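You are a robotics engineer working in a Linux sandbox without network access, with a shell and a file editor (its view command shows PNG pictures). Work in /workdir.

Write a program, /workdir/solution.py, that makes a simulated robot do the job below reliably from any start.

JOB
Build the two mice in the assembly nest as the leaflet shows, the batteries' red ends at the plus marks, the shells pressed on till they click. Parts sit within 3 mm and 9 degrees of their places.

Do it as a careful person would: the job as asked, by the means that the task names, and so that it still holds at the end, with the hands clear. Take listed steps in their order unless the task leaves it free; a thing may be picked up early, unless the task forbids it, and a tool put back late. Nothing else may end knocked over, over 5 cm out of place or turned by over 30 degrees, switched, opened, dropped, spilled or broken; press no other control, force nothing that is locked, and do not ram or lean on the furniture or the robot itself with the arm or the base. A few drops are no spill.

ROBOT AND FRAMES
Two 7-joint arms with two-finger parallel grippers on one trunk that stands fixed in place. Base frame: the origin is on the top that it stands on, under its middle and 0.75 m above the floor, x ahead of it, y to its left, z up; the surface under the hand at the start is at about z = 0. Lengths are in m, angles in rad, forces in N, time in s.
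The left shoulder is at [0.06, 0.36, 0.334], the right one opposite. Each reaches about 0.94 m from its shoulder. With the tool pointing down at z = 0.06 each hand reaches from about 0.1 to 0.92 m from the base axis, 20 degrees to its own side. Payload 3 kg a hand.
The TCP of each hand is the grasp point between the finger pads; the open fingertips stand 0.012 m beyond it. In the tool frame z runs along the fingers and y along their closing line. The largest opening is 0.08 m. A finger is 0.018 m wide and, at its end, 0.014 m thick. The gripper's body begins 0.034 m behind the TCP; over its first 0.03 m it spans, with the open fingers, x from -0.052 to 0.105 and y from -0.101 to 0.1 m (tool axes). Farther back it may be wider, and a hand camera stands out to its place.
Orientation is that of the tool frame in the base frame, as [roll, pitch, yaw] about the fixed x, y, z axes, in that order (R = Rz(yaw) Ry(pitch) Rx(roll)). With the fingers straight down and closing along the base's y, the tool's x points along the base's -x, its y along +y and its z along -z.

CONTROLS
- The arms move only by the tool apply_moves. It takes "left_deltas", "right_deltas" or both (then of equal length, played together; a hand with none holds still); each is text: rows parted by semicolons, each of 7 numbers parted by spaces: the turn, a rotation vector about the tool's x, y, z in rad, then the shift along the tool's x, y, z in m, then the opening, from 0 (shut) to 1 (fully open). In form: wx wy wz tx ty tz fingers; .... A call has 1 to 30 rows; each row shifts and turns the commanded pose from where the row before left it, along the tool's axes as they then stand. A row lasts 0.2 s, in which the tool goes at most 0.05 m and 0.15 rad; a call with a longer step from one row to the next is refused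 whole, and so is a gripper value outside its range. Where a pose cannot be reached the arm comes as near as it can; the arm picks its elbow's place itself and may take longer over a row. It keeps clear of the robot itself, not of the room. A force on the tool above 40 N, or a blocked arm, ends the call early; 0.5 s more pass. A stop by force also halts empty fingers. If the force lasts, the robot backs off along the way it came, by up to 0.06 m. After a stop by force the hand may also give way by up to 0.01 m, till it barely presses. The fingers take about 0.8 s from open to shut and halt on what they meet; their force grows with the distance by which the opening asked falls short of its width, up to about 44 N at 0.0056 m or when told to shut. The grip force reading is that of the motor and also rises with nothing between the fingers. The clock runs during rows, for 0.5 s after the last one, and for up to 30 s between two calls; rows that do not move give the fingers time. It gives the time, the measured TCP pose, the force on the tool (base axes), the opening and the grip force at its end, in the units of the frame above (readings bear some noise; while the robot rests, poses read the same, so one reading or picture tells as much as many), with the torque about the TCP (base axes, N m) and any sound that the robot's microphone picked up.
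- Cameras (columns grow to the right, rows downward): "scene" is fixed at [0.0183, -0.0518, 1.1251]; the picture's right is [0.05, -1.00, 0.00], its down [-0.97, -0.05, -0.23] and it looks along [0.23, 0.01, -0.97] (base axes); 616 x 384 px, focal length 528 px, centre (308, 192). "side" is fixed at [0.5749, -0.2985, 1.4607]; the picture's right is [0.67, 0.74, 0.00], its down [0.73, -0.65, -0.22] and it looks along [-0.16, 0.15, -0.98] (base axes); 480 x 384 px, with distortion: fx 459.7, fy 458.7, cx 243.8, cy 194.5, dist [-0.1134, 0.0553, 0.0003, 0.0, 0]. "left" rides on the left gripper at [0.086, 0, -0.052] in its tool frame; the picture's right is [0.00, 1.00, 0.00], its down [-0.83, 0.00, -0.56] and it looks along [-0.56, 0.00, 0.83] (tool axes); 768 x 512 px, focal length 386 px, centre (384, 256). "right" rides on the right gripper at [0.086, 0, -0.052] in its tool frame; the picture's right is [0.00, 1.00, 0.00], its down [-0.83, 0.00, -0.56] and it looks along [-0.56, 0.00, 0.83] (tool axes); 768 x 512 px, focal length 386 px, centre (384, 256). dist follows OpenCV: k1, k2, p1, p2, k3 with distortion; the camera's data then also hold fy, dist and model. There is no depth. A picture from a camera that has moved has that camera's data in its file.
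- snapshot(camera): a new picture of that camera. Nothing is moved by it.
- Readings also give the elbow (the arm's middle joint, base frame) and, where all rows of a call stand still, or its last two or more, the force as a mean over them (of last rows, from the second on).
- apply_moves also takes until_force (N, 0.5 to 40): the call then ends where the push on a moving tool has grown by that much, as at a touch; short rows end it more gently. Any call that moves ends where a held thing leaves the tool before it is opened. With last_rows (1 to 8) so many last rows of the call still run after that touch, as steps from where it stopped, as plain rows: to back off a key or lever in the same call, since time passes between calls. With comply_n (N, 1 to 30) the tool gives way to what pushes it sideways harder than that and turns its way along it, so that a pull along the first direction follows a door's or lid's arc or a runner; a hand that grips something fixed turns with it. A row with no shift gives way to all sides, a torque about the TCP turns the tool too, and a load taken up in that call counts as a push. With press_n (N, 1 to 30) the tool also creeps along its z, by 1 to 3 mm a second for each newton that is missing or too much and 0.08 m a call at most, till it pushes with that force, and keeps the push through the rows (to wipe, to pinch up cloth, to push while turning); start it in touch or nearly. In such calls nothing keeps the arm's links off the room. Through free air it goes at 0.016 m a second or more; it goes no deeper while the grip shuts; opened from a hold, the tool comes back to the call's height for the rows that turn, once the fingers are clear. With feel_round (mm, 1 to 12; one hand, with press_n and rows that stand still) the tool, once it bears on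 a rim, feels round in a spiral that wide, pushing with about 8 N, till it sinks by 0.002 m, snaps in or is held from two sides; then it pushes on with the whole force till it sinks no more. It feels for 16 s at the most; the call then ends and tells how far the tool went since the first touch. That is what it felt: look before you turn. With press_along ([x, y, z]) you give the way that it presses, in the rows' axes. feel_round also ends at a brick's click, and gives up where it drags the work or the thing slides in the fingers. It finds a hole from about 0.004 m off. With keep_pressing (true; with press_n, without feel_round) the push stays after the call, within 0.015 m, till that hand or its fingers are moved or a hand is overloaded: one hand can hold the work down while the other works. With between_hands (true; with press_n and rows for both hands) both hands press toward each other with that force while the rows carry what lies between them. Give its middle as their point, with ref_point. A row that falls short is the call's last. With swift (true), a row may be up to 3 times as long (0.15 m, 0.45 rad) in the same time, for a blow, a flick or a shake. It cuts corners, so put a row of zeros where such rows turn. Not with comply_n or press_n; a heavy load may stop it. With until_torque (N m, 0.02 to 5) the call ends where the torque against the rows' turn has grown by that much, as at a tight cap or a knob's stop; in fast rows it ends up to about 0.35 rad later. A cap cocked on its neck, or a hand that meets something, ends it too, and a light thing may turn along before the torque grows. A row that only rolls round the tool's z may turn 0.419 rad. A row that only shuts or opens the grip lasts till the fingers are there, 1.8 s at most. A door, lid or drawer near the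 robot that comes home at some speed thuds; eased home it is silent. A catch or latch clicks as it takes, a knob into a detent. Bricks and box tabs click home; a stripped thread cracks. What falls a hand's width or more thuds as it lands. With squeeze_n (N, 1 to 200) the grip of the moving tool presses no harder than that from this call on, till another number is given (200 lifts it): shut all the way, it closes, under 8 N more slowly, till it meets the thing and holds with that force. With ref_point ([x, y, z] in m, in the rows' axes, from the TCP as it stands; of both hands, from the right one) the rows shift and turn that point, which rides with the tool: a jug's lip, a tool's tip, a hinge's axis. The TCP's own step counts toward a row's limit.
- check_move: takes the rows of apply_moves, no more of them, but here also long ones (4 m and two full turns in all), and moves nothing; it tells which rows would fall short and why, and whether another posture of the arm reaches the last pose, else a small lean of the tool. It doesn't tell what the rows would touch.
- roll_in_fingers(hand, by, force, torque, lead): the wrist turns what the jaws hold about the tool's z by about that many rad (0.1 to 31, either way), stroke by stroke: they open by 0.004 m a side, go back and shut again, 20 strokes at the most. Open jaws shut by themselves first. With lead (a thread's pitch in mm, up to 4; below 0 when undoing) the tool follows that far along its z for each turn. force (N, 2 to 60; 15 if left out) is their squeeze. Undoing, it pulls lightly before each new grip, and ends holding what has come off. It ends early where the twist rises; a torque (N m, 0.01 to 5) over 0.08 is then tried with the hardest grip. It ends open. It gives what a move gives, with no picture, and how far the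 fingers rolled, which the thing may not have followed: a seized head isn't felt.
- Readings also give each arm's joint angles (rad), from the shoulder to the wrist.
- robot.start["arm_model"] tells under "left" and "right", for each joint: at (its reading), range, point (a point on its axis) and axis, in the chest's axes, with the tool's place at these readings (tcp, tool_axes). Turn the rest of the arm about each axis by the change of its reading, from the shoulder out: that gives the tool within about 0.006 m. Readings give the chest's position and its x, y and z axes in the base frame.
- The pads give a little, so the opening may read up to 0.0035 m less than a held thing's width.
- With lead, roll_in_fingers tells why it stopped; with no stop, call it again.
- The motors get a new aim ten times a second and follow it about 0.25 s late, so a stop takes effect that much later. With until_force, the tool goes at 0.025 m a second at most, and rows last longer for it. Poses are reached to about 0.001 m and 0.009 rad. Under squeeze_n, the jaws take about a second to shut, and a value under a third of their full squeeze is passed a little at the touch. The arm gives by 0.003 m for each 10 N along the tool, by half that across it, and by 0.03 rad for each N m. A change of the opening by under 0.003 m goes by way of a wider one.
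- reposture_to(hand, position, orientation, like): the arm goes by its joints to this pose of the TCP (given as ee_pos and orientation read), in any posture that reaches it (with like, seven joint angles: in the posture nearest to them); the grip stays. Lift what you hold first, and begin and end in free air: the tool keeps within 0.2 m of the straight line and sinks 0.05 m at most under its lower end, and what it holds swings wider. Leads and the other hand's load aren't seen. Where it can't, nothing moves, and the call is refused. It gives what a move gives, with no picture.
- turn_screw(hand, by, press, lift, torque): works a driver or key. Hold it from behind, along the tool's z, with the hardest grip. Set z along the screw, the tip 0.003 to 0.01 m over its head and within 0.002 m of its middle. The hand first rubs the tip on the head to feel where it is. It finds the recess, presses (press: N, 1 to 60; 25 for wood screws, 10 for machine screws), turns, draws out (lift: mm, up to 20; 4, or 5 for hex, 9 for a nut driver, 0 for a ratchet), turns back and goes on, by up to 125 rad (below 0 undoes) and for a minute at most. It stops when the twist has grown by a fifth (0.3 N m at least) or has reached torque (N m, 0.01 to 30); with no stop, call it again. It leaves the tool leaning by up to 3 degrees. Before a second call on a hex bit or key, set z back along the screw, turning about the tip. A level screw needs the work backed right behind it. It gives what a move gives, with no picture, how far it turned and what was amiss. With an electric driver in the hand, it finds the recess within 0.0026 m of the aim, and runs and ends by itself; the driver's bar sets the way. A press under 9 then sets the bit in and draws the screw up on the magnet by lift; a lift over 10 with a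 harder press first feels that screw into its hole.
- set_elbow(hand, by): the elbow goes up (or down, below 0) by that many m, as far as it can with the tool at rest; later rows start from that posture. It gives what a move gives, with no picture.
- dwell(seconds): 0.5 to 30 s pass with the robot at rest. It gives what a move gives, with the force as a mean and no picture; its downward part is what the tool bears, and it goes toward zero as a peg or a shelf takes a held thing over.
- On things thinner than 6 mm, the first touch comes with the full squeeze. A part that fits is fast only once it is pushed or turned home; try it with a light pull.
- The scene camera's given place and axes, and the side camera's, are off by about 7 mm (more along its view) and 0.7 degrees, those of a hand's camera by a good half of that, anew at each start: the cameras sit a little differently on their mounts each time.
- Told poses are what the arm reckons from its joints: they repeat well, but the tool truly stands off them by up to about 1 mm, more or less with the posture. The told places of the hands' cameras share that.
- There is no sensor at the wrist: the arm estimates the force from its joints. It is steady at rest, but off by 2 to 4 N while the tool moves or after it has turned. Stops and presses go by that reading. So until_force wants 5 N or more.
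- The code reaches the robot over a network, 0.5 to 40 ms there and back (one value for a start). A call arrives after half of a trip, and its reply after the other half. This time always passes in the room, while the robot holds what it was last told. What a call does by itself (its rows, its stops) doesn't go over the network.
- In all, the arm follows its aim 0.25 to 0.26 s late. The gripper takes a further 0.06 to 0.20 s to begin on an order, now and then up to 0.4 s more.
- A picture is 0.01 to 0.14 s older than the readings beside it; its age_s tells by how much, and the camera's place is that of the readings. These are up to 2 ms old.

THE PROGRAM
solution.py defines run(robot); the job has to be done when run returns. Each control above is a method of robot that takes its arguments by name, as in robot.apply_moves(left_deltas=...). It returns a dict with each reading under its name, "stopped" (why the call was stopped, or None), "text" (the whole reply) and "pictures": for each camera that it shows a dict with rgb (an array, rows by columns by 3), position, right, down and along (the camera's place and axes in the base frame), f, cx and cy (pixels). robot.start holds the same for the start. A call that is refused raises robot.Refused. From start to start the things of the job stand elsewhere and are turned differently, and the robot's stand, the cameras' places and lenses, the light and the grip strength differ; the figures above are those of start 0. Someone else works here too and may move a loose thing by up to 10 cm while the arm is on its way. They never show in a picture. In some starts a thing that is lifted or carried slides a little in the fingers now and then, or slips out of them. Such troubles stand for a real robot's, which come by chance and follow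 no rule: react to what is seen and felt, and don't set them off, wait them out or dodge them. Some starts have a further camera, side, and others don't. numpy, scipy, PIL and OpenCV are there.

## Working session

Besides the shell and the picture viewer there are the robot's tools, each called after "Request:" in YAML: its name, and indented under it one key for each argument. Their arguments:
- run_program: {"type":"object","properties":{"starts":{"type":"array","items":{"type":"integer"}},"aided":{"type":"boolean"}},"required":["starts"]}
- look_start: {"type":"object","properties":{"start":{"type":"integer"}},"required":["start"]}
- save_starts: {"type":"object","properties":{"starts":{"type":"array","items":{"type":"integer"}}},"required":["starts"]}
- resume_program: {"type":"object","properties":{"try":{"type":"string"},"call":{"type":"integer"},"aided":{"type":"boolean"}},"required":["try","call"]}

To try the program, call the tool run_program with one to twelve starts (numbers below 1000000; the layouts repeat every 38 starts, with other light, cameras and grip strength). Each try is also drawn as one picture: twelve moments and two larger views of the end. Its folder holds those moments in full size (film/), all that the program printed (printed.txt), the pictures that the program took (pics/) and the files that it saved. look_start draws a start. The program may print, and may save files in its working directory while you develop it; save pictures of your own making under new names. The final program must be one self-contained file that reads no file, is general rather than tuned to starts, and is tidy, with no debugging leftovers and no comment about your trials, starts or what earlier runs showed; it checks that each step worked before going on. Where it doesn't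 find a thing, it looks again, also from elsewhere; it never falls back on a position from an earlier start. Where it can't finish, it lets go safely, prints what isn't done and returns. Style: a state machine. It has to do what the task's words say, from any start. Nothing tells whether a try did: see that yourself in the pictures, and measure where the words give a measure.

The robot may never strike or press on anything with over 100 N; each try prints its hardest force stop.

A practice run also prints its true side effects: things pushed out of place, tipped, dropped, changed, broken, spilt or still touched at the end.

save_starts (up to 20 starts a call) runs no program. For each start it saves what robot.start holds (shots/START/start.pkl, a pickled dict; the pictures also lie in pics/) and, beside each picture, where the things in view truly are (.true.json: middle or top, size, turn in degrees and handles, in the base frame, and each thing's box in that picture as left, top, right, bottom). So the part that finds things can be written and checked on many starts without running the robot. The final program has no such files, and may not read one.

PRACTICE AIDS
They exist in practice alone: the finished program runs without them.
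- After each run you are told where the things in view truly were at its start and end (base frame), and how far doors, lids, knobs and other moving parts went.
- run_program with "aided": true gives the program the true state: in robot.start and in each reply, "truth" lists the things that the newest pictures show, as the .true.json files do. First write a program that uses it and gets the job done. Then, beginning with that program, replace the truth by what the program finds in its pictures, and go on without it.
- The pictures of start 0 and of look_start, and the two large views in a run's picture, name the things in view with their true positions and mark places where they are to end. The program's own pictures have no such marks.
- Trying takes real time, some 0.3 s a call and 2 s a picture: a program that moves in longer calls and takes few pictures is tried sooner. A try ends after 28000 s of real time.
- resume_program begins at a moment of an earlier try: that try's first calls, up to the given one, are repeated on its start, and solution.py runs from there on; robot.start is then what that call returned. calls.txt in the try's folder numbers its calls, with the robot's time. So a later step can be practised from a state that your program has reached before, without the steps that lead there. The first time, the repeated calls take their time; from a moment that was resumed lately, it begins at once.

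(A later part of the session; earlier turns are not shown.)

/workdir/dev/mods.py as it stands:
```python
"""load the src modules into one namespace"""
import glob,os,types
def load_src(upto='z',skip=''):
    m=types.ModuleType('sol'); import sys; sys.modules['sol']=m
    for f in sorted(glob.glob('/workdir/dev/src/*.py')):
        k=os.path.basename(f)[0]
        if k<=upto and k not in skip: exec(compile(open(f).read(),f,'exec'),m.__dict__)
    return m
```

```bash
cd /workdir; cat dev/src/j_job.py
```

```text
# ---------------------------------------------------------------- the job

SURVEY_VIEWS = {"left": ((0.36, 0.55, 0), (0.38, 0.3, 0), (0.33, 0.08, 0)),     # the camera's x, y and sideways tilt
                "right": ((0.33, -0.13, 0), (0.38, -0.34, 0), (0.38, -0.39, -28))}
NUDGES = np.array([(0, 0, 0), (0, 0, 0), (1.2, 0, 0), (-1.2, 0, 0)]) * MM     # where to aim, try by try, along the tool's axes
PATIENCE = 14       # setbacks in a row before giving up


class State(Enum):
    SURVEY = auto()     # find the nest, the leaflet and the parts from high up
    CHOOSE = auto()     # decide which part comes next
    SEARCH = auto()     # look elsewhere for a part that is missing
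    EXAMINE = auto()    # look closely at the part and its neighbours
    PLAN = auto()       # choose arm and grip, or something to move out of the way first
    GRASP = auto()
    INSPECT = auto()    # measure how the part lies in the fingers, and decide where it goes
    ALIGN = auto()      # carry it there and line it up
    LOWER = auto()      # lower it by feel, and press a shell till it clicks
    RELEASE = auto()
    CHECK = auto()      # see that it sits in its place
    RECOVER = auto()    # get clear after a setback
    FINISH = auto()
    DONE = auto()


class Job:
    def __init__(self, robot):
        self.rig = Rig(robot)
        self.space = self.rig.space
        self.bench = Bench(self.space)
        self.planner = Planner(self.space, self.bench)
        self.steps = [dict(step) for step in STEPS]     # what is still to be built
        self.arm = self.rig.arms[0]                     # the arm at work
        self.part, self.colours = None, []              # the part in hand, and the mice that may take it (none: set it aside)
        self.pick = self.put = None
        self.last_seen, self.search_views = {}, []
        self.surveys = self.setbacks = self.tries = 0
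        self.clicked = False

    def run(self):
        state = State.SURVEY
        while state is not State.DONE:
            try:
                state = getattr(self, state.name.lower())()
            except (Setback, self.rig.robot.Refused) as trouble:
                print(f"Setback in {state.name}: {trouble}")
                self.setbacks += 1
                state = State.RECOVER if self.setbacks < PATIENCE else State.FINISH

    # ------------------------------------------------------------ looking round

    def survey(self):
        if self.surveys == 4:
            return State.FINISH
        aside = np.array([(0, 0), (-0.05, 0.06), (0.02, 0.11), (-0.03, 0.03)][self.surveys])
        self.surveys += 1
        for arm in self.rig.arms:
            self.rig.move(arm, shift(z=max(0.38 - arm.pose[2, 3], 0)) @ arm.aim, pace=0.04, rest=0)
            self.rig.jaws(arm, OPEN)
        views = []
        for arm in self.rig.arms:
            for *spot, tilt in SURVEY_VIEWS[arm.name]:
                cameras = [shift(*spot + aside, 0.43) @ turn("x", tilt) @ turn("z", yaw) @ turn("x", 180) for yaw in (0, 180)]
                views.append(self.view_from([arm], cameras, 0, park=bool(views)))
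        self.bench.scan(views, list(self.bench.things))
        if not (self.bench.of(NEST) and self.bench.of(LEAFLET)):
            print("The nest or the leaflet isn't found; looking again.")
            return State.SURVEY
        self.space.lay_out(self.bench.nest, *self.bench.of(LEAFLET))
        view = self.look_at(self.bench.nest.centre, 0.24)
        self.refit(self.bench.nest, view, (4, 4, 0.7, 0.2, 0.2, 0.5), (12, 4, 2))
        self.refresh(view, self.bench.nest.centre, 0.15)
        return State.CHOOSE

    def view_from(self, arms, cameras, costs, park=True):
        """A view from the handiest of these camera poses."""
        ways = [(cost + 0.3 * (arm is not self.arm), joints, pose, arm) for arm in arms
                for cost, joints, pose in self.rig.ways_to(arm, np.array(cameras) @ inverse(arm.mount), costs)[:1]]
        if not ways:
            raise Setback("no arm can look there")
        _, joints, pose, arm = min(ways, key=lambda way: way[0] + self.planner.spoilt[way[3]])
        self.use(arm, park)
        self.planner.spoilt[arm] += 1
        self.rig.swing(arm, joints, pose)
        self.planner.spoilt[arm] -= 1
        return self.rig.look(arm)

    def look_at(self, point, distance):
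        options = list(itertools.product((1, 1.25, 1.6), range(0, 360, 30), (0, -17, -34, -46, 17)))
        cameras = [shift(*point[:2]) @ turn("z", yaw) @ turn("x", tilt) @ shift(z=distance * further) @ turn("x", 180)
                   for further, yaw, tilt in options]
        return self.view_from(self.rig.arms, cameras, [4 * (further - 1) + abs(tilt) / 40 for further, _, tilt in options])

    def use(self, arm, park=True):
        if park:
            self.rig.park(self.space.other(arm))
        self.arm = arm

    def refit(self, thing, view, slack, reaches, also=()):
        others = scene_of(self.bench.around(thing.centre, thing.mesh.radius, thing) + list(also))
        thing.pose, thing.score = fit(thing.mesh, thing.pose, [view], others, slack, reaches)

    def refresh(self, view, point, reach, stale=()):
        """Find afresh the loose things that a view shows round a point, and any that are missing."""
        hidden = view.covered(view.fingers)
        stale = list(stale)
        for thing in self.bench.parts + self.bench.of(HOLDER):
            column, row = np.clip(view.project(thing.points), 0, np.array(hidden.shape[::-1]) - 1).astype(int).T
            if hidden[row, column].mean() < 0.1 and np.linalg.norm(thing.centre - point) < reach:
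                stale.append(thing)
        self.last_seen.update({thing.kind: thing.centre for thing in stale})
        return self.bench.scan([view], set(stale), (point[:2] - reach, point[:2] + reach))

    def search(self):
        if not self.search_views:
            return State.FINISH
        point, distance = self.search_views.pop(0)
        self.refresh(self.look_at(point, distance), point, 0.85 * distance)
        return State.CHOOSE

    def begin_search(self, kind):
        """First look where a part was last seen, then over the whole bench, then again from nearer."""
        middle = self.bench.nest.centre * (1, 1, 0)
        start = self.last_seen.get(kind, middle)
        self.search_views = [(start, 0.2), (start, 0.3)]
        for distance, rows, columns in ((0.32, (0.18, 0.47), 4), (0.22, (0.12, 0.3, 0.5), 6)):
            points = [np.array([x, middle[1] + y, 0]) for x in rows for y in np.linspace(-0.42, 0.42, columns)]
            self.search_views += [(point, distance) for point in sorted(points, key=lambda point: np.linalg.norm(point - start))]

    # ------------------------------------------------------------ deciding

    def choose(self):
        if not self.steps:
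            return State.FINISH
        step = self.steps[0]
        self.rig.jaws(self.arm, OPEN)
        in_nest = [part for part in self.bench.parts if part.kind not in (WHEEL, *step.values()) and lies_over(part, self.bench.nest)]
        choices = [(part, []) for part in in_nest] or [(part, [colour for colour in step if step[colour] is part.kind])
                                                       for part in self.bench.of(*step.values())]
        if not choices:
            if self.search_views == []:
                self.begin_search(next(iter(step.values())))
                self.setbacks += PATIENCE // 3
            return State.SEARCH if self.setbacks < PATIENCE else State.FINISH
        picks = [self.planner.fetch(*choice) for choice in choices]
        costs = [pick.cost + 0.5 * (pick.arm is not self.arm) if pick else np.inf for pick in picks]
        best = int(np.argmin(costs))
        self.part, self.colours = choices[best]
        self.arm = picks[best].arm if picks[best] else self.arm
        return State.EXAMINE

    def examine(self):
        kind, point = self.part.kind, self.part.centre
        view = self.look_at(point, 0.19)
        for mouse in nearby(self.bench.mice.values(), point, 0):
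            self.refit(mouse, view, (2, 2, 0.7, 0.3, 0.3, 1.5), (8, 4, 2))
        found = [thing for thing in self.refresh(view, point, 0.14, [self.part]) if thing.kind is kind]
        if not found:
            print(f"The {kind.name} isn't where it was.")
            self.planner.spoilt[kind, "missed"] += 1
            return State.CHOOSE
        self.part = min(found, key=lambda thing: np.linalg.norm(thing.centre - point))
        return State.CHOOSE if self.accept(self.colours) else State.PLAN

    def plan(self):
        obstacle = self.planner.burden(self.part)
        self.pick = None if obstacle else self.planner.fetch(self.part, self.colours)
        if self.pick:
            return State.GRASP
        obstacle = obstacle or self.planner.blocker(self.part, self.colours)
        if not obstacle:
            raise Setback(f"there is no way to grip the {self.part.kind.name}")
        self.part, self.colours = obstacle, []
        self.setbacks += 0.5
        return State.EXAMINE

    # ------------------------------------------------------------ picking up

    def grasp(self):
        part, pick, arm, rig = self.part, self.pick, self.pick.arm, self.rig
        self.use(arm)
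        self.planner.spoilt[arm, pick.grip] += 2
        self.planner.spoilt[arm] += 0.5
        rig.jaws(arm, OPEN)
        rig.swing(arm, pick.joints, pick.raised)
        rig.move(arm, shift(z=min(0.045, pick.rise)) @ pick.pose, until_force=10)
        before, aslant = part.pose, 3 if lean(part.pose) > 3 * DEG else 0.4
        self.refit(part, rig.look(arm), (2, 2, 1 + aslant / 3, aslant, aslant, 3), (12, 4, 2))
        part.pose = upright(part.kind, part.pose, UP)
        if part.score < 0.3 or gap(before, part.pose)[0] > 0.006:
            part.pose = before
            self.planner.spoilt[arm, pick.grip] -= 1.5
            raise Setback(f"the {part.kind.name} doesn't show where it lay")
        pose = part.pose @ pick.grip.tool
        pose[2, 3] += max(0.8 * MM - apply(pose, finger_points(round(pick.grip.span / MM)))[:, 2].min(), 0)
        arm.opening = min(pick.grip.span + pick.gap, OPEN)
        rig.move(arm, shift(z=0.028) @ pose, rest=4, until_force=10)
        rig.slide(arm, pose, pace=0.004, until_force=7)
        if arm.pose[2, 3] > pose[2, 3] + 0.002:
            raise Setback(f"the fingers met something {(arm.pose[2, 3] - pose[2, 3]) / MM:.0f} mm above the {part.kind.name}")
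        rig.jaws(arm, 0, part.kind.squeeze)
        if not pick.grip.width - 0.004 < arm.width < pick.grip.span + 0.002:
            width = arm.width
            rig.jaws(arm, pick.grip.span + pick.gap)
            raise Setback(f"the fingers shut to {width / MM:.1f} mm on the {part.kind.name}")
        square = arm.width < (pick.grip.width + pick.grip.span) / 2
        nominal = pick.grip.held if square else inverse(pick.grip.tool)
        arm.grip = pose_of(step_of(inverse(arm.pose) @ part.pose @ pick.grip.tool) * (1, 0, 1, 0, 1, 0)) @ nominal
        arm.load, self.tries = part, 0
        self.bench.things.remove(part)
        self.planner.spoilt[arm, pick.grip] -= 1.5
        self.planner.spoilt[arm] -= 0.5
        rig.move(arm, shift(z=pick.rise) @ pose)
        return State.INSPECT

    def measure_grip(self, view):
        """Fit the held part; gives how far it has shifted in the fingers."""
        arm, part = self.arm, self.part
        if arm.width < 0.002:
            raise Setback(f"the {part.kind.name} has left the fingers")
        home = part.pose = arm.pose @ arm.grip
        others, axes = scene_of(self.bench.around(part.centre, 0.15)), arm.pose[:3, :3]
        pose, score = fit(part.mesh, home, [view], others, (1, 0.4, 0.5, 1, 1.5, 1.2), (4, 2, 2), axes)
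        for slip, swing in ((0, 0), (0.004, 0), (0, 12), (0, -12)):
            seed = arm.pose @ about(0.6 * TIP * UP, turn("y", swing)) @ shift(z=slip) @ arm.grip
            wide = fit(part.mesh, seed, [view], others, (3, 0.5, 3, 2, 8, 3), (14, 4, 2), axes, home)
            pose, score = wide if wide[1] > score + 0.06 else (pose, score)
        part.pose, part.score = pose, score
        arm.grip = upright(part.kind, inverse(arm.pose) @ pose, -UP)
        return np.linalg.norm(part.points - apply(home, part.mesh.points), axis=1).max() if not part.kind.round \
            else np.linalg.norm(part.centre - apply(home, part.mesh.centre))

    def inspect(self):
        self.measure_grip(self.rig.look(self.arm))
        doubtful = self.part.score < 0.3 or self.tries >= len(NUDGES)
        self.put = self.planner.destination(self.arm, self.pick.grip, [] if doubtful else self.colours)
        if not self.put:
            raise Setback(f"there is no way to put the {self.part.kind.name} down")
        return State.ALIGN

    # ------------------------------------------------------------ putting down

    def goal(self):
        """The tool's pose that brings the held part to its place."""
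        return (self.put.host.pose @ self.put.place if self.put.host else self.put.place) @ inverse(self.arm.grip)

    def align(self):
        arm, put, rig = self.arm, self.put, self.rig
        self.planner.spoilt[arm, put.colour] += 1
        rig.swing(arm, put.joints, put.raised)
        self.planner.spoilt[arm, put.colour] -= 1
        rig.move(arm, shift(z=self.part.kind.hover) @ self.goal(), until_force=10)
        view = rig.look(arm)
        if self.measure_grip(view) > 0.003:
            raise Setback(f"the {self.part.kind.name} has shifted in the fingers")
        if put.host:
            self.refit(put.host, view, (1.5, 1.5, 0.6, 0.3, 0.3, 1), (8, 4, 2), [self.part])
        return State.LOWER

    def lower(self):
        arm, put, kind, rig = self.arm, self.put, self.part.kind, self.rig
        goal, drop = self.goal(), kind.drop if put.colour else 0
        aim = goal @ shift(*NUDGES[self.tries % len(NUDGES)])
        self.tries += 1
        rig.sounds.clear()
        if rig.slide(arm, shift(z=kind.hover) @ aim, shift(z=0.01 + drop / 2) @ aim, pace=0.005, until_force=8):
            aim = shift(*0.7 * (arm.aim - arm.pose)[:2, 3]) @ aim
            rig.slide(arm, shift(z=0.01 + drop / 2) @ aim, shift(z=drop - 0.003) @ aim, pace=0.001, rest=0, until_force=6)
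        clicks = kind.clicks and put.colour

        def height():
            return arm.pose[2, 3] - goal[2, 3] - drop

        if height() > 0.0015 and not clicks:
            rig.slide(arm, shift(z=-height() - 0.004) @ arm.pose, pace=0.001, rest=0, until_force=9)
        for force in (20, 30) if clicks else ():
            if height() < 0.0045 and not self.heard_click():
                rig.slide(arm, shift(z=-0.018) @ arm.pose, pace=0.001, rest=0, until_force=force)
        if arm.width < 0.002:
            raise Setback(f"the {kind.name} has left the fingers")
        self.clicked = clicks and self.heard_click()
        if clicks and not self.clicked:
            raise Setback(f"the {kind.name} didn't click and stands {height() / MM:.1f} mm high")
        if height() > (0.002 if put.host else 0.004) and self.tries < 2 * len(NUDGES):
            raise Setback(f"the {kind.name} stopped {height() / MM:.1f} mm short")
        return State.RELEASE

    def heard_click(self):
        return any(word in str(self.rig.sounds) for word in ("snap", "click"))

    def let_go(self, gap):
        arm = self.arm
        self.part.pose = arm.pose @ arm.grip
        self.bench.things.append(self.part)
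        arm.load = None
        self.rig.jaws(arm, arm.width + gap)

    def release(self):
        arm, put, part = self.arm, self.put, self.part
        self.let_go(put.gap)
        part.pose = put.host.pose @ put.place if put.host else put.place
        self.rig.move(arm, shift(z=0.01) @ arm.aim, pace=0.004, rest=0)
        if put.colour:
            return State.CHECK
        self.planner.spoilt[part.kind] += 3
        self.setbacks += 0.5
        self.lift()
        return State.CHOOSE

    def check(self):
        arm, put, part = self.arm, self.put, self.part
        self.rig.move(arm, shift(z=0.025) @ arm.aim)
        self.rig.jaws(arm, OPEN)
        view = self.rig.look(arm)
        self.refit(put.host, view, (1.5, 1.5, 0.6, 0.3, 0.3, 1), (8, 4, 2))
        part.pose = put.host.pose @ put.place
        if not self.clicked:
            self.refit(part, view, (2, 2, 1.5, 2, 2, 3), (10, 4, 2))
        if not ((self.clicked or part.score > 0.3) and self.accept([put.colour])):
            self.bench.upset.add(part.kind)
            raise Setback(f"the {part.kind.name} doesn't seem to sit in its place")
        self.lift()
        return State.CHOOSE

    def accept(self, colours):
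        """Count the part as built in, if it sits in its place in one of these mice."""
        part, bench, middle = self.part, self.bench, shift(*self.part.mesh.centre)
        for colour, twin in itertools.product(colours, part.kind.twins):
            host = bench.mice.get(colour, bench.nest)
            distance, angle = gap(host.pose @ part.kind.seat @ twin @ middle, upright(part.kind, part.pose, UP) @ middle)
            if distance < 0.0025 and angle < 6 * DEG and (self.clicked or not part.kind.clicks):
                bench.things.remove(part)
                bench.used[part.kind] += 1
                if host is bench.nest:
                    bench.mice[colour] = part
                else:
                    host.mesh = host.mesh.joined(part.mesh, part.kind.seat)
                del self.steps[0][colour]
                self.steps = [step for step in self.steps if step]
                self.planner.spoilt.clear()
                self.setbacks, self.search_views, self.clicked = 0, [], False
                print(f"The {colour} mouse has its {part.kind.name}.")
                return True
        return False

    # ------------------------------------------------------------ setbacks and the end

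    def lift(self):
        """Rise straight up till the fingers and their load are above all that lies on the bench."""
        arm = self.arm
        lowest = min(arm.pose[2, 3] - TIP, apply(arm.pose @ arm.grip, arm.load.mesh.points)[:, 2].min() if arm.load else np.inf)
        if lowest < CARRY - 0.003:
            self.rig.move(arm, shift(z=CARRY - lowest + arm.pose[2, 3] - arm.aim[2, 3]) @ arm.aim)

    def recover(self):
        arm = self.arm
        if arm.load and arm.width < 0.002:
            self.bench.upset.add(arm.load.kind)
            self.last_seen[arm.load.kind] = arm.pose[:3, 3] * (1, 1, 0)
            self.search_views, arm.load = [], None
            arm.opening = arm.width
        self.lift()
        if arm.load:
            return State.INSPECT
        return State.CHOOSE if self.bench.of(NEST) and self.bench.of(LEAFLET) else State.SURVEY

    def finish(self):
        arm = self.arm
        try:
            if arm.load:
                self.lift()
                self.put = self.planner.standing(arm, arm.load, arm.grip, arm.width)
                if self.put:
                    self.rig.swing(arm, self.put.joints, self.put.raised)
        except (Setback, self.rig.robot.Refused) as trouble:
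            print(f"Setback while putting the {self.part.kind.name} away: {trouble}")
        try:
            if arm.load:
                self.rig.slide(arm, shift(z=TIP - arm.pose[2, 3]) @ arm.pose, pace=0.004, until_force=6)
                self.let_go(0.008)
            self.lift()
            self.rig.park(arm)
            self.rig.park(self.space.other(arm))
        except (Setback, self.rig.robot.Refused) as trouble:
            print(f"Setback while withdrawing: {trouble}")
        undone = [f"the {colour} mouse's {kind.name}" for step in self.steps for colour, kind in step.items()]
        print("Not built in: " + ", ".join(undone) if undone else "Both mice are built.")
        return State.DONE


def run(robot):
    Job(robot).run()
```

```bash
cd /workdir; cut -c1-230 runs/019_start0/trace.txt
```

```text
SURVEY call 0 t 0 
   refit nest [ 0.9 -2.2 -1.  -0.  -0.1 -0.3] 0.86 pic 7 
   found circuit board 1.50 pic 7
   things nest 0.86; leaflet 1.24; holder 1.45; holder 1.43; circuit board 1.29; white button shell 1.62; blue button shell 1.61; white battery cover 1.57; blue battery cover 1.52; white base 1.47; blue base 1.38; wheel 1.07; whee
CHOOSE call 24 t 58 
EXAMINE call 24 t 58 circuit board
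   found circuit board 1.49 pic 8
PLAN call 26 t 63 circuit board
   pick left grip 0 cost 0.0 total 6.0 gap 12 [352.6 -62.3  16.4] [] [ 1.   0.3 -0.   2.4  0.   0.5 -2.1] truth-est [-0.6 -0.7  0.6] tilt 0/0
GRASP call 26 t 63 circuit board
   refit circuit board [ 1.2  0.5  0.3 -0.1  0.1  0.1] 0.74 pic 9 truth-est [ 0.6 -0.1  0.3] tilt 0/0
INSPECT call 36 t 85 circuit board
   grip [-0.1  0.   0.2] [-0.  -0.1  0.1] moved 0.3 score 0.57 w 14.0 pic 10 truth-est [ 0.3 -0.2 -0.2] tilt 0/0
   put None cost 0.0 [585.8 394.3  22.3] [-0.1  0.4 -0.   2.3  0.   0.5 -0.8]
ALIGN call 37 t 86 circuit board
   grip [-0.7 -0.1  3. ] [-0.3 -3.9 -0.1] moved 4.6 score 0.63 w 14.0 pic 11 truth-est [-0.7  0.4  0.4] tilt 3/4
>> Setback in ALIGN: the circuit board has shifted in the fingers
RECOVER call 42 t 105 circuit board
INSPECT call 43 t 107 circuit board
   grip [ 0.1  0.  -0.1] [ 0.   0.3 -0. ] moved 0.3 score 0.65 w 14.0 pic 12 truth-est [0.2 0.5 0.1] tilt 3/4
   put None cost 0.0 [571.4 399.9  24.7] [-0.1  0.3 -0.   2.4  0.   0.4 -3.2]
ALIGN call 44 t 109 circuit board
   grip [ 0.2 -0.   1.4] [-0.2 -1.7 -0.2] moved 2.1 score 0.60 w 13.6 pic 13 truth-est [-0.2  0.5 -1. ] tilt 3/2
LOWER call 49 t 128 circuit board
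   lowered [ 0.   0.  -0.4  0.2 -0.1 -0.2] F [-0.6 -0.8  1.8] []
RELEASE call 51 t 136 circuit board
CHOOSE call 54 t 140 
EXAMINE call 55 t 142 white base
   found white base 1.43 pic 14
PLAN call 61 t 157 white base
   pick right grip 0 cost 0.0 total 0.3 gap 12 [371.8 160.2   8.7] ['white'] [ 1.   0.5 -0.   2.   0.   0.6  1. ] truth-est [ 0.2 -1.2 -0.7] tilt 0/0
GRASP call 61 t 157 white base
   refit white base [-0.1 -0.5 -0.  -0.   0.  -0.6] 0.01 pic 15 truth-est [ 73.3 -30.7  -0.7] tilt 0/0
>> Setback in GRASP: the white base doesn't show where it lay
RECOVER call 66 t 165 white base
CHOOSE call 67 t 167 
EXAMINE call 67 t 167 white base
   found white button shell 1.51; white base 1.29; receiver 1.33 pic 16
PLAN call 72 t 180 white base
   pick left grip 0 cost 0.0 total 0.0 gap 12 [444.1 128.7   8.5] ['white'] [0.5 0.2 0.  2.6 0.  0.3 0.5] truth-est [ 0.9  0.3 -0.5] tilt 0/0
GRASP call 72 t 180 white base
   refit white base [ 0.4  0.4 -0.3  0.  -0.1  0.1] 0.75 pic 17 truth-est [ 0.5 -0.1 -0.2] tilt 0/0
INSPECT call 81 t 199 white base
   grip [-0. -0.  0.] [ 0.1  0.1 -0.3] moved 0.3 score 0.52 w 56.0 pic 18 truth-est [-0.2  0.4 -0. ] tilt 0/0
   put white cost 0.0 [360.8  -5.   32.6] [ 0.9  0.3 -0.   2.5  0.   0.4  0.9]
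ALIGN call 82 t 201 white base
   grip [-0.1 -0.   0.1] [ 0.1 -0.  -0. ] moved 0.1 score 0.50 w 56.0 pic 19 truth-est [ 0.5 -0.1  0.4] tilt 0/0
   refit nest [-0.6 -0.2  0.2 -0.1  0.2  0.1] 0.72 pic 19 
LOWER call 87 t 213 white base
   lowered [-0.2 -0.4 -0.3 -0.  -0.  -0. ] F [ 0.8 -2.2 -0.2] []
RELEASE call 89 t 221 white base
CHECK call 91 t 224 white base
   refit nest [ 0.  -0.   0.1 -0.   0.1  0.1] 0.75 pic 20 
   refit white base [-0.1 -0.4  0.5  0.1 -0.2 -0. ] 0.67 pic 20 truth-est [-0.1 -0.5 -0.4] tilt 0/0
>> The white mouse has its white base.
CHOOSE call 95 t 229 
EXAMINE call 95 t 230 blue base
   found blue base 1.55 pic 21
PLAN call 99 t 237 blue base
   pick left grip 51 cost 2.0 total 8.0 gap 12 [151.2 -45.5   8. ] ['blue'] [ 1.3  0.1 -0.   2.8  0.   0.3 -2. ] truth-est [-0.2 -0.5  0. ] tilt 0/0
GRASP call 99 t 238 blue base
   refit blue base [ 0.3 -0.1  0.2 -0.  -0.1 -0. ] 0.65 pic 22 truth-est [-0.1 -0.2 -0.2] tilt 0/0
INSPECT call 108 t 256 blue base
   grip [ 0.1 -0.   0.1] [0.2 0.1 0. ] moved 0.4 score 0.37 w 10.0 pic 23 truth-est [ 0.1 -0.5  0.1] tilt 0/0
   put None cost 0.0 [424.9 135.2  21.9] [0.6 0.2 0.  2.6 0.  0.4 1.3]
ALIGN call 109 t 259 blue base
   grip [-0.   0.1  3.5] [-0.2  2.3 -0.3] moved 4.7 score 0.41 w 10.0 pic 24 truth-est [ 0.2 -0.7  0.4] tilt 1/2
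>> Setback in ALIGN: the blue base has shifted in the fingers
RECOVER call 114 t 279 blue base
INSPECT call 115 t 282 blue base
   grip [ 0.1 -0.  -0. ] [-0.  -0.   0.1] moved 0.2 score 0.43 w 10.0 pic 25 truth-est [ 0.2 -0.5  0.6] tilt 1/2
   put None cost 0.0 [374.8 135.4  25.5] [ 0.5  0.1  0.1  2.8  0.   0.3 -0.2]
ALIGN call 116 t 285 blue base
   grip [-0.2 -0.   0.1] [ 0.1 -0.2 -0.1] moved 0.3 score 0.38 w 10.0 pic 26 truth-est [-0.1  0.6  0.2] tilt 1/0
LOWER call 121 t 302 blue base
   lowered [-0.2 -0.2  0.1  0.3  0.  -0.2] F [ 2.2 -1.2  1.6] []
RELEASE call 123 t 312 blue base
CHOOSE call 126 t 316 
EXAMINE call 127 t 317 blue base
   found blue base 1.55 pic 27
PLAN call 131 t 324 blue base
   pick left grip 7 cost 0.0 total 0.0 gap 12 [399.3 159.6   8.5] ['blue'] [ 0.5  0.1 -0.   2.7  0.   0.3 -1.8] truth-est [-0.3  0.4 -0.5] tilt 0/0
GRASP call 131 t 324 blue base
   refit blue base [ 0.4  0.1 -0.3 -0.  -0.2  0.1] 0.75 pic 28 truth-est [-0.4  0.1 -0.1] tilt 0/0
INSPECT call 140 t 340 blue base
   grip [-0.3  0.   0.1] [-0.  -0.2 -0.1] moved 0.4 score 0.40 w 56.0 pic 29 truth-est [ 0.4 -0.2  0.1] tilt 0/0
   put blue cost 0.0 [ 360.2 -115.2   33.4] [ 1.   0.4  0.   2.2  0.   0.5 -2.1]
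ALIGN call 141 t 342 blue base
   grip [ 0.  0. -0.] [-0.1  0.1 -0.1] moved 0.1 score 0.39 w 56.0 pic 30 truth-est [ 0.3  0.5 -0.3] tilt 0/0
   refit nest [-0.6  0.2  0.1  0.2 -0.3 -0. ] 0.72 pic 30 
LOWER call 146 t 353 blue base
   lowered [ 0.3 -0.  -0.2 -0.3  0.  -0.3] F [-0.4 -0.2  0.2] []
RELEASE call 148 t 361 blue base
CHECK call 150 t 364 blue base
   refit nest [-0.   0.3 -0.3 -0.1 -0.   0.1] 0.72 pic 31 
   refit blue base [ 0.2 -0.4  0.4  0.   0.1 -0.1] 0.56 pic 31 truth-est [ 0.3  0.1 -0.1] tilt 0/0
>> The blue mouse has its blue base.
CHOOSE call 154 t 370 
EXAMINE call 154 t 370 circuit board
   found circuit board 1.45; circuit board 1.13 pic 32
PLAN call 162 t 387 circuit board
   pick left grip 21 cost 0.0 total 0.0 gap 12 [493.9 322.8   8. ] ['white', 'blue'] [ 0.1  0.2 -0.   2.6  0.   0.4 -1.3] truth-est [0.1 0.2 1. ] tilt 0/0
GRASP call 162 t 387 circuit board
   refit circuit board [ 0.  -0.4 -0.1 -0.1 -0.1 -0. ] 0.82 pic 33 truth-est [-0.3  0.1  1.1] tilt 0/0
INSPECT call 171 t 402 circuit board
   grip [-0.6 -0.  -0.5] [-0.4 -0.1  0.1] moved 0.9 score 0.72 w 14.0 pic 34 truth-est [-0.5  0.3  0.4] tilt 0/0
   put blue cost 0.0 [ 391.3 -115.3   52.2] [ 1.   0.5 -0.   2.1  0.   0.6 -2.2]
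ALIGN call 172 t 404 circuit board
   grip [-0.   0.  -0.1] [ 0.  -0.1 -0. ] moved 0.1 score 0.48 w 14.0 pic 35 truth-est [ 1.   0.4 -0.3] tilt 0/0
   refit blue base [ 0.1 -0.2 -0.1 -0.  -0.1 -0.1] 0.42 pic 35 truth-est [ 0.2  0.4 -0.1] tilt 0/0
LOWER call 177 t 419 circuit board
   lowered [ 0.2  0.7  0.1 -0.2 -0.1 -0.3] F [-0.3  1.3  0.3] []
RELEASE call 179 t 428 circuit board
CHECK call 181 t 431 circuit board
   refit blue base [ 0.3 -0.5 -0.   0.   0.   0.2] 0.52 pic 36 truth-est [-0.1 -0.1 -0. ] tilt 0/0
   refit circuit board [ 0.3 -0.4 -0.2 -0.  -0.4 -0.3] 0.65 pic 36 truth-est [0.4 0.3 0.2] tilt 0/0
>> The blue mouse has its circuit board.
CHOOSE call 184 t 436 
EXAMINE call 184 t 436 circuit board
   found circuit board 1.49 pic 37
PLAN call 191 t 452 circuit board
   pick left grip 0 cost 0.0 total 0.0 gap 12 [579.4 399.8   8.3] ['white'] [-0.1  0.3 -0.   2.4  0.   0.5 -3.2] truth-est [0.6 0.2 0.7] tilt 0/0
GRASP call 191 t 452 circuit board
   refit circuit board [-0.6 -0.2  0.2 -0.   0.2  0.1] 0.74 pic 38 truth-est [-0.   0.   0.5] tilt 0/0
INSPECT call 204 t 475 circuit board
   grip [ 0.1  0.  -0.2] [-0.8 -0.1 -0.1] moved 0.6 score 0.63 w 14.0 pic 39 truth-est [ 0.4  0.2 -0.2] tilt 1/1
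   put white cost 0.0 [391.3  -5.4  52.1] [0.8 0.3 0.  2.4 0.  0.4 0.8]
ALIGN call 205 t 477 circuit board
   grip [ 0.9 -0.1  2.3] [ 0.1 -0.1 -0.1] moved 2.5 score 0.64 w 14.0 pic 40 truth-est [-0.6 -0.5 -0.2] tilt 0/0
   refit white base [ 0.2  0.2 -0.1 -0.  -0.1 -0. ] 0.69 pic 40 truth-est [-0.2 -0.7 -0.2] tilt 0/0
LOWER call 211 t 502 circuit board
   lowered [-0.3 -0.4  0.2 -0.   0.1  0.2] F [-1.4  1.   4.1] []
RELEASE call 213 t 512 circuit board
CHECK call 215 t 516 circuit board
   refit white base [ 0.  -0.1 -0.1  0.   0.   0.1] 0.80 pic 41 truth-est [-0.3  0.4 -0.1] tilt 0/0
   refit circuit board [ 0.7  0.7 -0.   0.2  0.2  0.8] 0.70 pic 41 truth-est [-0.2 -0.3 -0. ] tilt 0/0
>> The white mouse has its circuit board.
CHOOSE call 218 t 521 
EXAMINE call 218 t 521 wheel
   found holder 1.35; wheel 1.13 pic 42
PLAN call 222 t 528 wheel
   pick left grip 1 cost 0.0 total 0.7 gap 12 [ 201.6 -278.3   27.1] ['white', 'blue'] [ 1.4  0.6  0.   1.8  0.   0.7 -1.8] truth-est [ 0.4  0.3 -1.1] tilt 9/0
GRASP call 222 t 528 wheel
   REFUSED reposture_to {'hand': 'left', 'position': [0.20161284972187105, -0.27821157900116755, 0.09831133342252044], 'orientation': [3.136517811278364, 0.0, -0.05795543863357122], 'like': [1.3505726728058143, 0.624494182894705, 
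>> Setback in GRASP: it found no way there; nothing moved
RECOVER call 225 t 535 wheel
CHOOSE call 225 t 535 
EXAMINE call 225 t 536 wheel
   found holder 1.35; wheel 1.10; receiver 1.72 pic 43
PLAN call 230 t 547 wheel
   pick right grip 1 cost 0.0 total 0.4 gap 12 [185.6 135.2  25.9] ['white', 'blue'] [ 1.1  0.3  0.2  2.4 -0.1  0.5 -1.8] truth-est [-0.6 -0.2  0.1] tilt 9/0
GRASP call 230 t 547 wheel
   refit wheel [-0.1 -0.2  0.2 -0.   0.   0.1] 0.77 pic 44 truth-est [-0.5  0.  -0.1] tilt 9/0
INSPECT call 239 t 564 wheel
   grip [-0.1 -0.1  0. ] [ 0.2  0.1 -0.2] moved 0.2 score 0.69 w 5.6 pic 45 truth-est [-0.   0.   0.1] tilt 8/0
   put white cost 0.0 [393.   -5.5  60.9] [ 0.8  0.3 -0.   2.4  0.   0.4 -2.3]
ALIGN call 240 t 565 wheel
   grip [ 0.2 -0.1  0.1] [-0.1  0.   0. ] moved 0.2 score 0.61 w 5.6 pic 46 truth-est [-0.1 -0.3  0.2] tilt 8/0
   refit white base [-0.   0.3 -0.2 -0.   0.2  0.9] 0.50 pic 46 truth-est [-0.3  0.2 -5.5] tilt 0/0
LOWER call 245 t 574 wheel
   lowered [ 0.6 -0.8 -0.3 -0.1 -0.1 -0. ] F [ 0.  -0.8  2.5] []
RELEASE call 247 t 581 wheel
CHECK call 249 t 584 wheel
   refit white base [-0.5  0.4  0.4 -0.1 -0.1  0. ] 0.58 pic 47 truth-est [ 0.2 -0.3 -5.9] tilt 0/0
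   refit wheel [ 0.3  0.3 -0.   0.   0.   0.3] 0.49 pic 47 truth-est [ 0.7 -0.  -0.1] tilt 9/0
>> The white mouse has its wheel.
CHOOSE call 252 t 588 
EXAMINE call 252 t 589 wheel
   found holder 1.35; wheel 1.16; receiver 1.70 pic 48
PLAN call 258 t 603 wheel
   pick left grip 1 cost 0.0 total 0.7 gap 12 [ 201.7 -278.    26.1] ['blue'] [ 1.4  0.6 -0.   1.8  0.   0.7 -1.9] truth-est [ 0.3  0.  -0.1] tilt 9/0
GRASP call 258 t 603 wheel
   REFUSED reposture_to {'hand': 'left', 'position': [0.24333140634257, -0.3305231175022373, 0.18088968468206557], 'orientation': [-3.047841107811788, 0.03962712111501587, 0.5562568508783061], 'like': [1.1592656980047242, 0.727263
>> Setback in GRASP: it found no way there; nothing moved
RECOVER call 260 t 606 wheel
CHOOSE call 260 t 606 
EXAMINE call 260 t 606 wheel
   found holder 1.37; wheel 1.16; receiver 1.71 pic 49
PLAN call 262 t 612 wheel
   pick left grip 1 cost 0.0 total 2.7 gap 12 [ 201.  -278.2   26.1] ['blue'] [ 1.4  0.6 -0.   1.8  0.   0.7 -1.9] truth-est [ 1.   0.2 -0.1] tilt 9/0
GRASP call 262 t 612 wheel
   REFUSED reposture_to {'hand': 'left', 'position': [0.20096965269301978, -0.27826329001669436, 0.09830418107355338], 'orientation': [-3.1397554974843915, 0.0, -0.0637288942351324], 'like': [1.3548630582022003, 0.6266268612182695
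>> Setback in GRASP: it found no way there; nothing moved
RECOVER call 266 t 620 wheel
CHOOSE call 266 t 620 
EXAMINE call 266 t 620 wheel
   found holder 1.30; wheel 1.12 pic 50
PLAN call 272 t 630 wheel
   pick left grip 5 cost 0.4 total 3.8 gap 12 [ 201.8 -278.1   26.1] ['blue'] [ 1.   0.7  0.4  1.7  0.   0.9 -1.9] truth-est [ 0.2  0.1 -0.1] tilt 9/0
GRASP call 272 t 630 wheel
   refit wheel [-0.6 -0.3  0.3 -0.  -0.  -0.1] 0.80 pic 51 truth-est [ 0.8  0.4 -0.4] tilt 9/0
INSPECT call 282 t 647 wheel
   grip [-0.4 -0.   0.1] [  0.8 -14.8  -1.4] moved 0.4 score 0.70 w 5.6 pic 52 truth-est [1.  0.1 0.2] tilt 9/1
   put blue cost 0.0 [ 393.4 -115.6   62.2] [ 0.9  0.4  0.   2.1  0.   0.6 -2.2]
ALIGN call 283 t 649 wheel
   grip [-0.1  0.   0. ] [ 0.  -0.   0.2] moved 0.1 score 0.46 w 5.6 pic 53 truth-est [ 0.8  0.6 -0.1] tilt 6/0
   refit blue base [-0.2  0.  -0.1  0.2  0.2 -0.7] 0.48 pic 53 truth-est [ 0.  -0.1 -5.5] tilt 0/0
LOWER call 288 t 660 wheel
   lowered [ 0.1  0.4 -0.3  0.1  0.  -0.1] F [-0.9  0.5  2.6] []
RELEASE call 290 t 666 wheel
CHECK call 292 t 668 wheel
   refit blue base [ 0.1 -0.   0.   0.2  0.2  0.2] 0.50 pic 54 truth-est [-0.1  0.  -5.6] tilt 0/1
   refit wheel [ 0.3 -0.2  0.  -0.2  0.  -0.9] 0.64 pic 54 truth-est [0.4 0.5 0.2] tilt 9/0
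>> The blue mouse has its wheel.
CHOOSE call 295 t 673 
EXAMINE call 295 t 673 battery
   found battery 1.69 pic 55
PLAN call 300 t 683 battery
   pick right grip 0 cost 0.0 total 0.1 gap 12 [ 457.3 -506.6    4.8] ['white', 'blue'] [-0.4  0.2 -0.   2.6  0.   0.3 -3.2] truth-est [-0.3  0.6  0.2] tilt 0/0
GRASP call 300 t 683 battery
   refit battery [ 0.4  1.   0.1 -0.  -0.  -0.2] 0.78 pic 56 truth-est [ 0.5 -0.   0. ] tilt 0/0
INSPECT call 309 t 700 battery
   grip [ 2.7 -0.  -2. ] [ 0.   1.2 -0.1] moved 3.4 score 0.55 w 9.2 pic 57 truth-est [-2.5  0.9 -2. ] tilt 2/1
   put None cost 0.3 [197.5 -42.2  13.1] [ 0.9  0.   0.3  2.9  0.   0.3 -2.8]
ALIGN call 310 t 702 battery
   grip [ 0.2  0.  -0. ] [0.  0.  0.1] moved 0.2 score 0.58 w 9.2 pic 58 truth-est [-2.2 -2.1 -2.3] tilt 1/0
LOWER call 315 t 712 battery
   lowered [-0.5 -0.1 -1.9 -0.1  0.   0.1] F [-0.3 -0.4 -0.4] []
RELEASE call 318 t 721 battery
CHOOSE call 321 t 725 
EXAMINE call 322 t 727 battery
   found battery 1.72 pic 59
PLAN call 327 t 738 battery
   pick left grip 0 cost 0.0 total 0.6 gap 12 [197.5 -41.9   4.9] ['white', 'blue'] [ 1.2  0.2 -0.   2.6  0.   0.3 -1.1] truth-est [ 0.5 -0.1  0.1] tilt 0/0
GRASP call 327 t 738 battery
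   refit battery [-0.   0.1  0.4 -0.1 -0.  -0.1] 0.82 pic 60 truth-est [ 0.6 -0.1 -0.3] tilt 0/0
INSPECT call 336 t 753 battery
   grip [ 2.6 -0.  -2. ] [-0.   1.4  0.1] moved 3.3 score 0.58 w 9.2 pic 61 truth-est [-1.1 -1.7 -2.2] tilt 1/1
   put None cost 0.2 [198.2 -57.9  12.8] [ 1.2  0.2  0.1  2.6  0.   0.4 -2.7]
ALIGN call 337 t 755 battery
   grip [ 0.1  0.1 -0.1] [ 0.  -0.1 -0.2] moved 0.1 score 0.67 w 9.2 pic 62 truth-est [-1.1  1.6 -1.7] tilt 2/0
LOWER call 342 t 766 battery
   lowered [ 0.9  0.1 -2.2 -0.1  0.1 -0.2] F [ 0.  -0.1 -1. ] []
RELEASE call 345 t 774 battery
CHOOSE call 348 t 777 
EXAMINE call 349 t 779 battery
   found battery 1.64; receiver 1.74 pic 63
PLAN call 353 t 791 battery
   pick left grip 1 cost 0.0 total 0.1 gap 12 [198.  -57.7   4.9] ['white', 'blue'] [ 1.3  0.2 -0.   2.6  0.   0.3  0.5] truth-est [ 0.  -0.3  0.1] tilt 0/0
GRASP call 353 t 791 battery
   refit battery [-0.1 -0.3  0.2  0.   0.   0.1] 0.84 pic 64 truth-est [-0.1 -0.  -0.1] tilt 0/0
INSPECT call 362 t 806 battery
   grip [ 3.1  0.  -2.5] [-0.   1.4  0.1] moved 4.0 score 0.72 w 9.2 pic 65 truth-est [ 2.3 -2.5 -1.9] tilt 1/1
>> Setback in INSPECT: there is no way to put the battery down
RECOVER call 363 t 808 battery
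INSPECT call 363 t 808 battery
   grip [ 0.1  0.  -0.1] [-0.   0.1  0. ] moved 0.2 score 0.72 w 9.2 pic 66 truth-est [ 2.4 -2.6 -3. ] tilt 1/1
>> Setback in INSPECT: there is no way to put the battery down
RECOVER call 364 t 812 battery
INSPECT call 364 t 812 battery
   grip [ 0.1  0.  -0.1] [-0.   0.1 -0. ] moved 0.1 score 0.72 w 9.2 pic 67 truth-est [ 2.5 -2.7 -3. ] tilt 1/2
>> Setback in INSPECT: there is no way to put the battery down
RECOVER call 365 t 815 battery
INSPECT call 365 t 815 battery
   grip [ 0.1  0.  -0.1] [-0.  0. -0.] moved 0.1 score 0.72 w 9.2 pic 68 truth-est [ 2.6 -2.8 -3.1] tilt 1/2
>> Setback in INSPECT: there is no way to put the battery down
RECOVER call 366 t 818 battery
INSPECT call 366 t 818 battery
   grip [ 0.1  0.  -0. ] [-0.  0.  0.] moved 0.1 score 0.72 w 9.2 pic 69 truth-est [ 2.6 -2.8 -3.2] tilt 1/2
>> Setback in INSPECT: there is no way to put the battery down
RECOVER call 367 t 820 battery
INSPECT call 367 t 820 battery
   grip [ 0. -0. -0.] [-0.  0.  0.] moved 0.1 score 0.72 w 9.2 pic 70 truth-est [ 2.6 -2.8 -3.2] tilt 1/2
>> Setback in INSPECT: there is no way to put the battery down
RECOVER call 368 t 823 battery
INSPECT call 368 t 823 battery
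   grip [ 0. -0. -0.] [-0.  0.  0.] moved 0.0 score 0.71 w 9.2 pic 71 truth-est [ 2.7 -2.9 -3.2] tilt 1/2
>> Setback in INSPECT: there is no way to put the battery down
RECOVER call 369 t 825 battery
INSPECT call 369 t 825 battery
   grip [ 0.  0. -0.] [-0.  0.  0.] moved 0.0 score 0.72 w 9.2 pic 72 truth-est [ 2.7 -2.9 -3.2] tilt 1/2
>> Setback in INSPECT: there is no way to put the battery down
RECOVER call 370 t 828 battery
INSPECT call 370 t 828 battery
   grip [ 0. -0. -0.] [-0.  0.  0.] moved 0.0 score 0.72 w 9.2 pic 73 truth-est [ 2.7 -2.9 -3.3] tilt 1/2
>> Setback in INSPECT: there is no way to put the battery down
RECOVER call 371 t 830 battery
INSPECT call 371 t 830 battery
   grip [ 0. -0. -0.] [-0.  0. -0.] moved 0.0 score 0.72 w 9.2 pic 74 truth-est [ 2.7 -2.9 -3.3] tilt 1/2
>> Setback in INSPECT: there is no way to put the battery down
RECOVER call 372 t 833 battery
INSPECT call 372 t 833 battery
   grip [ 0.  0. -0.] [-0.  0. -0.] moved 0.0 score 0.72 w 9.2 pic 75 truth-est [ 2.7 -2.9 -3.3] tilt 1/2
>> Setback in INSPECT: there is no way to put the battery down
RECOVER call 373 t 835 battery
INSPECT call 373 t 835 battery
   grip [ 0. -0. -0.] [-0.  0.  0.] moved 0.0 score 0.72 w 9.2 pic 76 truth-est [ 2.7 -2.9 -3.3] tilt 1/2
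>> Setback in INSPECT: there is no way to put the battery down
RECOVER call 374 t 838 battery
INSPECT call 374 t 838 battery
   grip [ 0.  0. -0.] [ 0. -0.  0.] moved 0.0 score 0.71 w 9.2 pic 77 truth-est [ 2.7 -2.9 -3.3] tilt 1/2
>> Setback in INSPECT: there is no way to put the battery down
FINISH call 375 t 840 battery
>> Not built in: the white mouse's battery, the blue mouse's battery, the white mouse's receiver, the blue mouse's receiver, the white mouse's white button shell, the blue mouse's blue button shell, the white mouse's white battery
```

```bash
cd /workdir; cat dev/dbg.py dev/common.py dev/off.py; head -40 runs/019_start0/calls.txt; ls -d --full-time runs/01[5-8]*/printed.txt | awk '{print $7,$9}' | head -40
```

```text
import numpy as np,cv2
def bind(m):
    global S; S=m
TN={'leaflet':'leaflet','holder':'parts holder','circuit board':'circuit board','wheel':'scroll wheel','white base':'white mouse base','blue base':'blue mouse base','battery':'red-tipped battery','receiver':'small receiver'}
TN.update({f'{c} {k}':f'{c} {k}' for c in('white','blue') for k in('button shell','battery cover')})
def d6(a,b):
    s=S.step_of(S.inverse(a)@b); return np.r_[s[:3]*1e3,np.degrees(s[3:])]
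def draw(view,items,size=420,half=None,gamma=.7):
    es=[S.Edges(view,m,p,o+view.fingers,2) for m,p,o in items]; px=np.vstack([e.pixels for e in es]+[view.project(S.apply(items[0][1],items[0][0].points))])
    lo,hi=px.min(0),px.max(0); c=(lo+hi)/2; half=half or (hi-lo).max()/2+14; s=size/2/half
    M=np.array([[-s,0,(c[0]+half)*s],[0,-s,(c[1]+half)*s]])
    im=cv2.warpAffine(view.rgb,M,(size,size),flags=cv2.INTER_CUBIC); im=(255*np.clip(im/2.3,0,1)**gamma).astype(np.uint8)
    for e,(m,p,o) in zip(es,items):
        if len(e.points):
            w=S.nearest_edges(e.offsets,e.strength,np.zeros(len(e.points)),2.)[1]
            for q,k in zip(e.pixels@M[:,:2].T+M[:,2],w): cv2.circle(im,tuple((q*16).astype(int)),10,(0,255,0) if k>.3 else (255,0,0),-1,cv2.LINE_AA,4)
    return im
import pickle, json, glob, os, numpy as np, cv2
def load(s): return pickle.load(open(f'/workdir/shots/{s}/start.pkl','rb'))
def truth(s):
    out={}
    allt=[]
    for f in sorted(glob.glob(f'/workdir/shots/{s}/pics/*.true.json')):
        for t in json.load(open(f))['things']:
            k=(t['name'],tuple(t['centre'])) if 'centre' in t else (t['name'],)
            if k not in out: out[k]=t
    return list(out.values())
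def save(name,rgb,scale=1,interp=cv2.INTER_CUBIC):
    if scale!=1: rgb=cv2.resize(rgb,None,fx=scale,fy=scale,interpolation=interp)
    cv2.imwrite('/workdir/v/'+name+'.png',rgb[...,::-1] if rgb.ndim==3 else rgb)
def tile(ims,cols):
    h=max(i.shape[0] for i in ims); w=max(i.shape[1] for i in ims)
    rows=(len(ims)+cols-1)//cols
    o=np.zeros((rows*h,cols*w,3),np.uint8)
    for k,i in enumerate(ims):
        if i.ndim==2: i=np.dstack([i]*3)
        o[k//cols*h:k//cols*h+i.shape[0],k%cols*w:k%cols*w+i.shape[1]]=i
    return o
def label(im,t):
    im=np.ascontiguousarray(im.copy()); cv2.putText(im,str(t),(4,16),cv2.FONT_HERSHEY_SIMPLEX,0.55,(255,255,0),2); return im
def log(run): return pickle.load(open(glob.glob(f'/workdir/runs/{run:03d}_*/log.pkl')[0],'rb'))
def proj(p,X):
    d=np.atleast_2d(X)-p['position']; z=d@p['along']
    return np.c_[p['cx']+p['f']*(d@p['right'])/z,p['cy']+p['f']*(d@p['down'])/z]
def crop(p,X,half,scale,gamma=.7):
    u,v=proj(p,X)[0]
    M=np.array([[-scale,0,(u+half)*scale],[0,-scale,(v+half)*scale]])
    im=cv2.warpAffine(p['rgb'],M,(int(2*half*scale),)*2,flags=cv2.INTER_CUBIC)
    return (255*(im/255.)**gamma).astype(np.uint8)
def survey(n):
    st,log=pickle.load(open(f'/workdir/survey/{n}.pkl','rb')); return st,log
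"""offline access to surveys"""
import mods,pickle,os,cv2,time,sys,numpy as np
S=mods.load_src(os.environ.get('UPTO','z')); globals().update({k:v for k,v in S.__dict__.items() if not k.startswith('__')})
from common import tile,label,load,survey,save
from dbg import d6,draw,TN,bind
bind(S)
np.set_printoptions(suppress=True,linewidth=200,precision=2)
class Replay:
    Refused=KeyError
    def __init__(s,n): s.start,s.log=survey(n); s.k=0
    def snapshot(s,camera): s.k+=1; return s.log[s.k-1]
NOM=np.eye(4); NOM[:3,:3]=Rotation.from_matrix(np.array([[0,-.828,-.5607],[1,0,0],[0,-.5607,.828]])).as_matrix(); NOM[:3,3]=[.086,0,-.052]
def truths(n):
    st,log=survey(n); T={}
    for r in [st]+log:
        for t in r['truth']:
            if 'centre' in t: T[(t['name'],tuple(t['centre']))]=t
    return list(T.values())
def prep(n):
    rb=Replay(n); rig=Rig(rb); V=[]
    for a in rig.arms: a.mount=NOM
    for r in rb.log:
        (k,p),=r['pictures'].items(); a=rig.arms[k=='right']; a.pose=camera_pose(p)@inverse(NOM); a.width=.08
        was=a.sighted; V.append(rig.look(a))
        if not a.sighted: print('CAL failed',n,k)
    return rig,V
KD={k.name:k for tier in SEARCH_ORDER for k in tier}
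def found(n):
    rig=Rig(Replay(n)); b=Bench(rig.space); b.things=[Thing(KD[k].mesh,p,KD[k],s) for k,p,s in pickle.load(open(f'/workdir/survey/found{n}.pkl','rb'))]
    rig.space.lay_out(b.nest,b.of(LEAFLET)[0]); return rig,b
1 1.4 s apply_moves
2 2.3 s apply_moves
3 3.9 s reposture_to
4 5.6 s reposture_to
5 5.6 s snapshot
6 7.5 s reposture_to
7 9.1 s reposture_to
8 9.1 s snapshot
9 10.5 s reposture_to
10 11.7 s reposture_to
11 11.8 s snapshot
12 13.7 s reposture_to
13 15.6 s reposture_to
14 17.3 s reposture_to
15 18.9 s reposture_to
16 18.9 s snapshot
17 20.6 s reposture_to
18 20.6 s snapshot
19 23.1 s reposture_to
20 25.6 s reposture_to
21 25.6 s snapshot
22 40.4 s reposture_to
23 41.9 s reposture_to
24 42.0 s snapshot
25 44.5 s reposture_to
26 44.5 s snapshot
27 48.2 s reposture_to
28 50.6 s reposture_to
29 52.7 s reposture_to
30 54.8 s reposture_to
31 56.5 s apply_moves
32 56.5 s snapshot
33 58.7 s apply_moves
34 61.0 s apply_moves
35 62.7 s apply_moves
36 64.5 s apply_moves
37 64.5 s snapshot
38 67.8 s reposture_to
39 69.5 s reposture_to
40 72.0 s reposture_to
05:36:48.854507990 runs/015_start1/printed.txt
05:36:52.602507990 runs/015_start10/printed.txt
05:36:30.374507990 runs/015_start11/printed.txt
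05:36:13.730507990 runs/015_start12/printed.txt
05:36:34.818507990 runs/015_start2/printed.txt
05:36:14.954507990 runs/015_start3/printed.txt
05:36:15.860877070 runs/015_start4/printed.txt
05:36:47.098507990 runs/015_start5/printed.txt
05:36:33.690507990 runs/015_start6/printed.txt
05:36:35.242507990 runs/015_start7/printed.txt
05:36:11.678507990 runs/015_start8/printed.txt
05:36:51.490507990 runs/015_start9/printed.txt
06:07:23.886507990 runs/016_start13/printed.txt
06:07:02.354507990 runs/016_start14/printed.txt
06:06:58.266507990 runs/016_start15/printed.txt
06:06:35.822828216 runs/016_start16/printed.txt
06:07:21.098507990 runs/016_start17/printed.txt
06:07:02.074507990 runs/016_start18/printed.txt
06:07:27.638507990 runs/016_start19/printed.txt
06:06:39.058507990 runs/016_start20/printed.txt
06:07:26.839465530 runs/016_start21/printed.txt
06:07:02.730507990 runs/016_start22/printed.txt
06:06:33.214507990 runs/016_start23/printed.txt
06:06:35.734507990 runs/016_start24/printed.txt
06:08:40.362507990 runs/017_start25/printed.txt
06:09:10.218507990 runs/017_start26/printed.txt
06:09:09.798507990 runs/017_start27/printed.txt
06:09:26.322507990 runs/017_start28/printed.txt
06:09:07.482507990 runs/017_start29/printed.txt
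06:09:12.946507990 runs/017_start30/printed.txt
06:08:40.778507990 runs/017_start31/printed.txt
06:09:32.794507990 runs/017_start32/printed.txt
06:09:31.378507990 runs/017_start33/printed.txt
06:09:30.926507990 runs/017_start34/printed.txt
06:08:43.654507990 runs/017_start35/printed.txt
06:08:44.390507990 runs/017_start36/printed.txt
06:10:27.842507990 runs/018_start37/printed.txt
```

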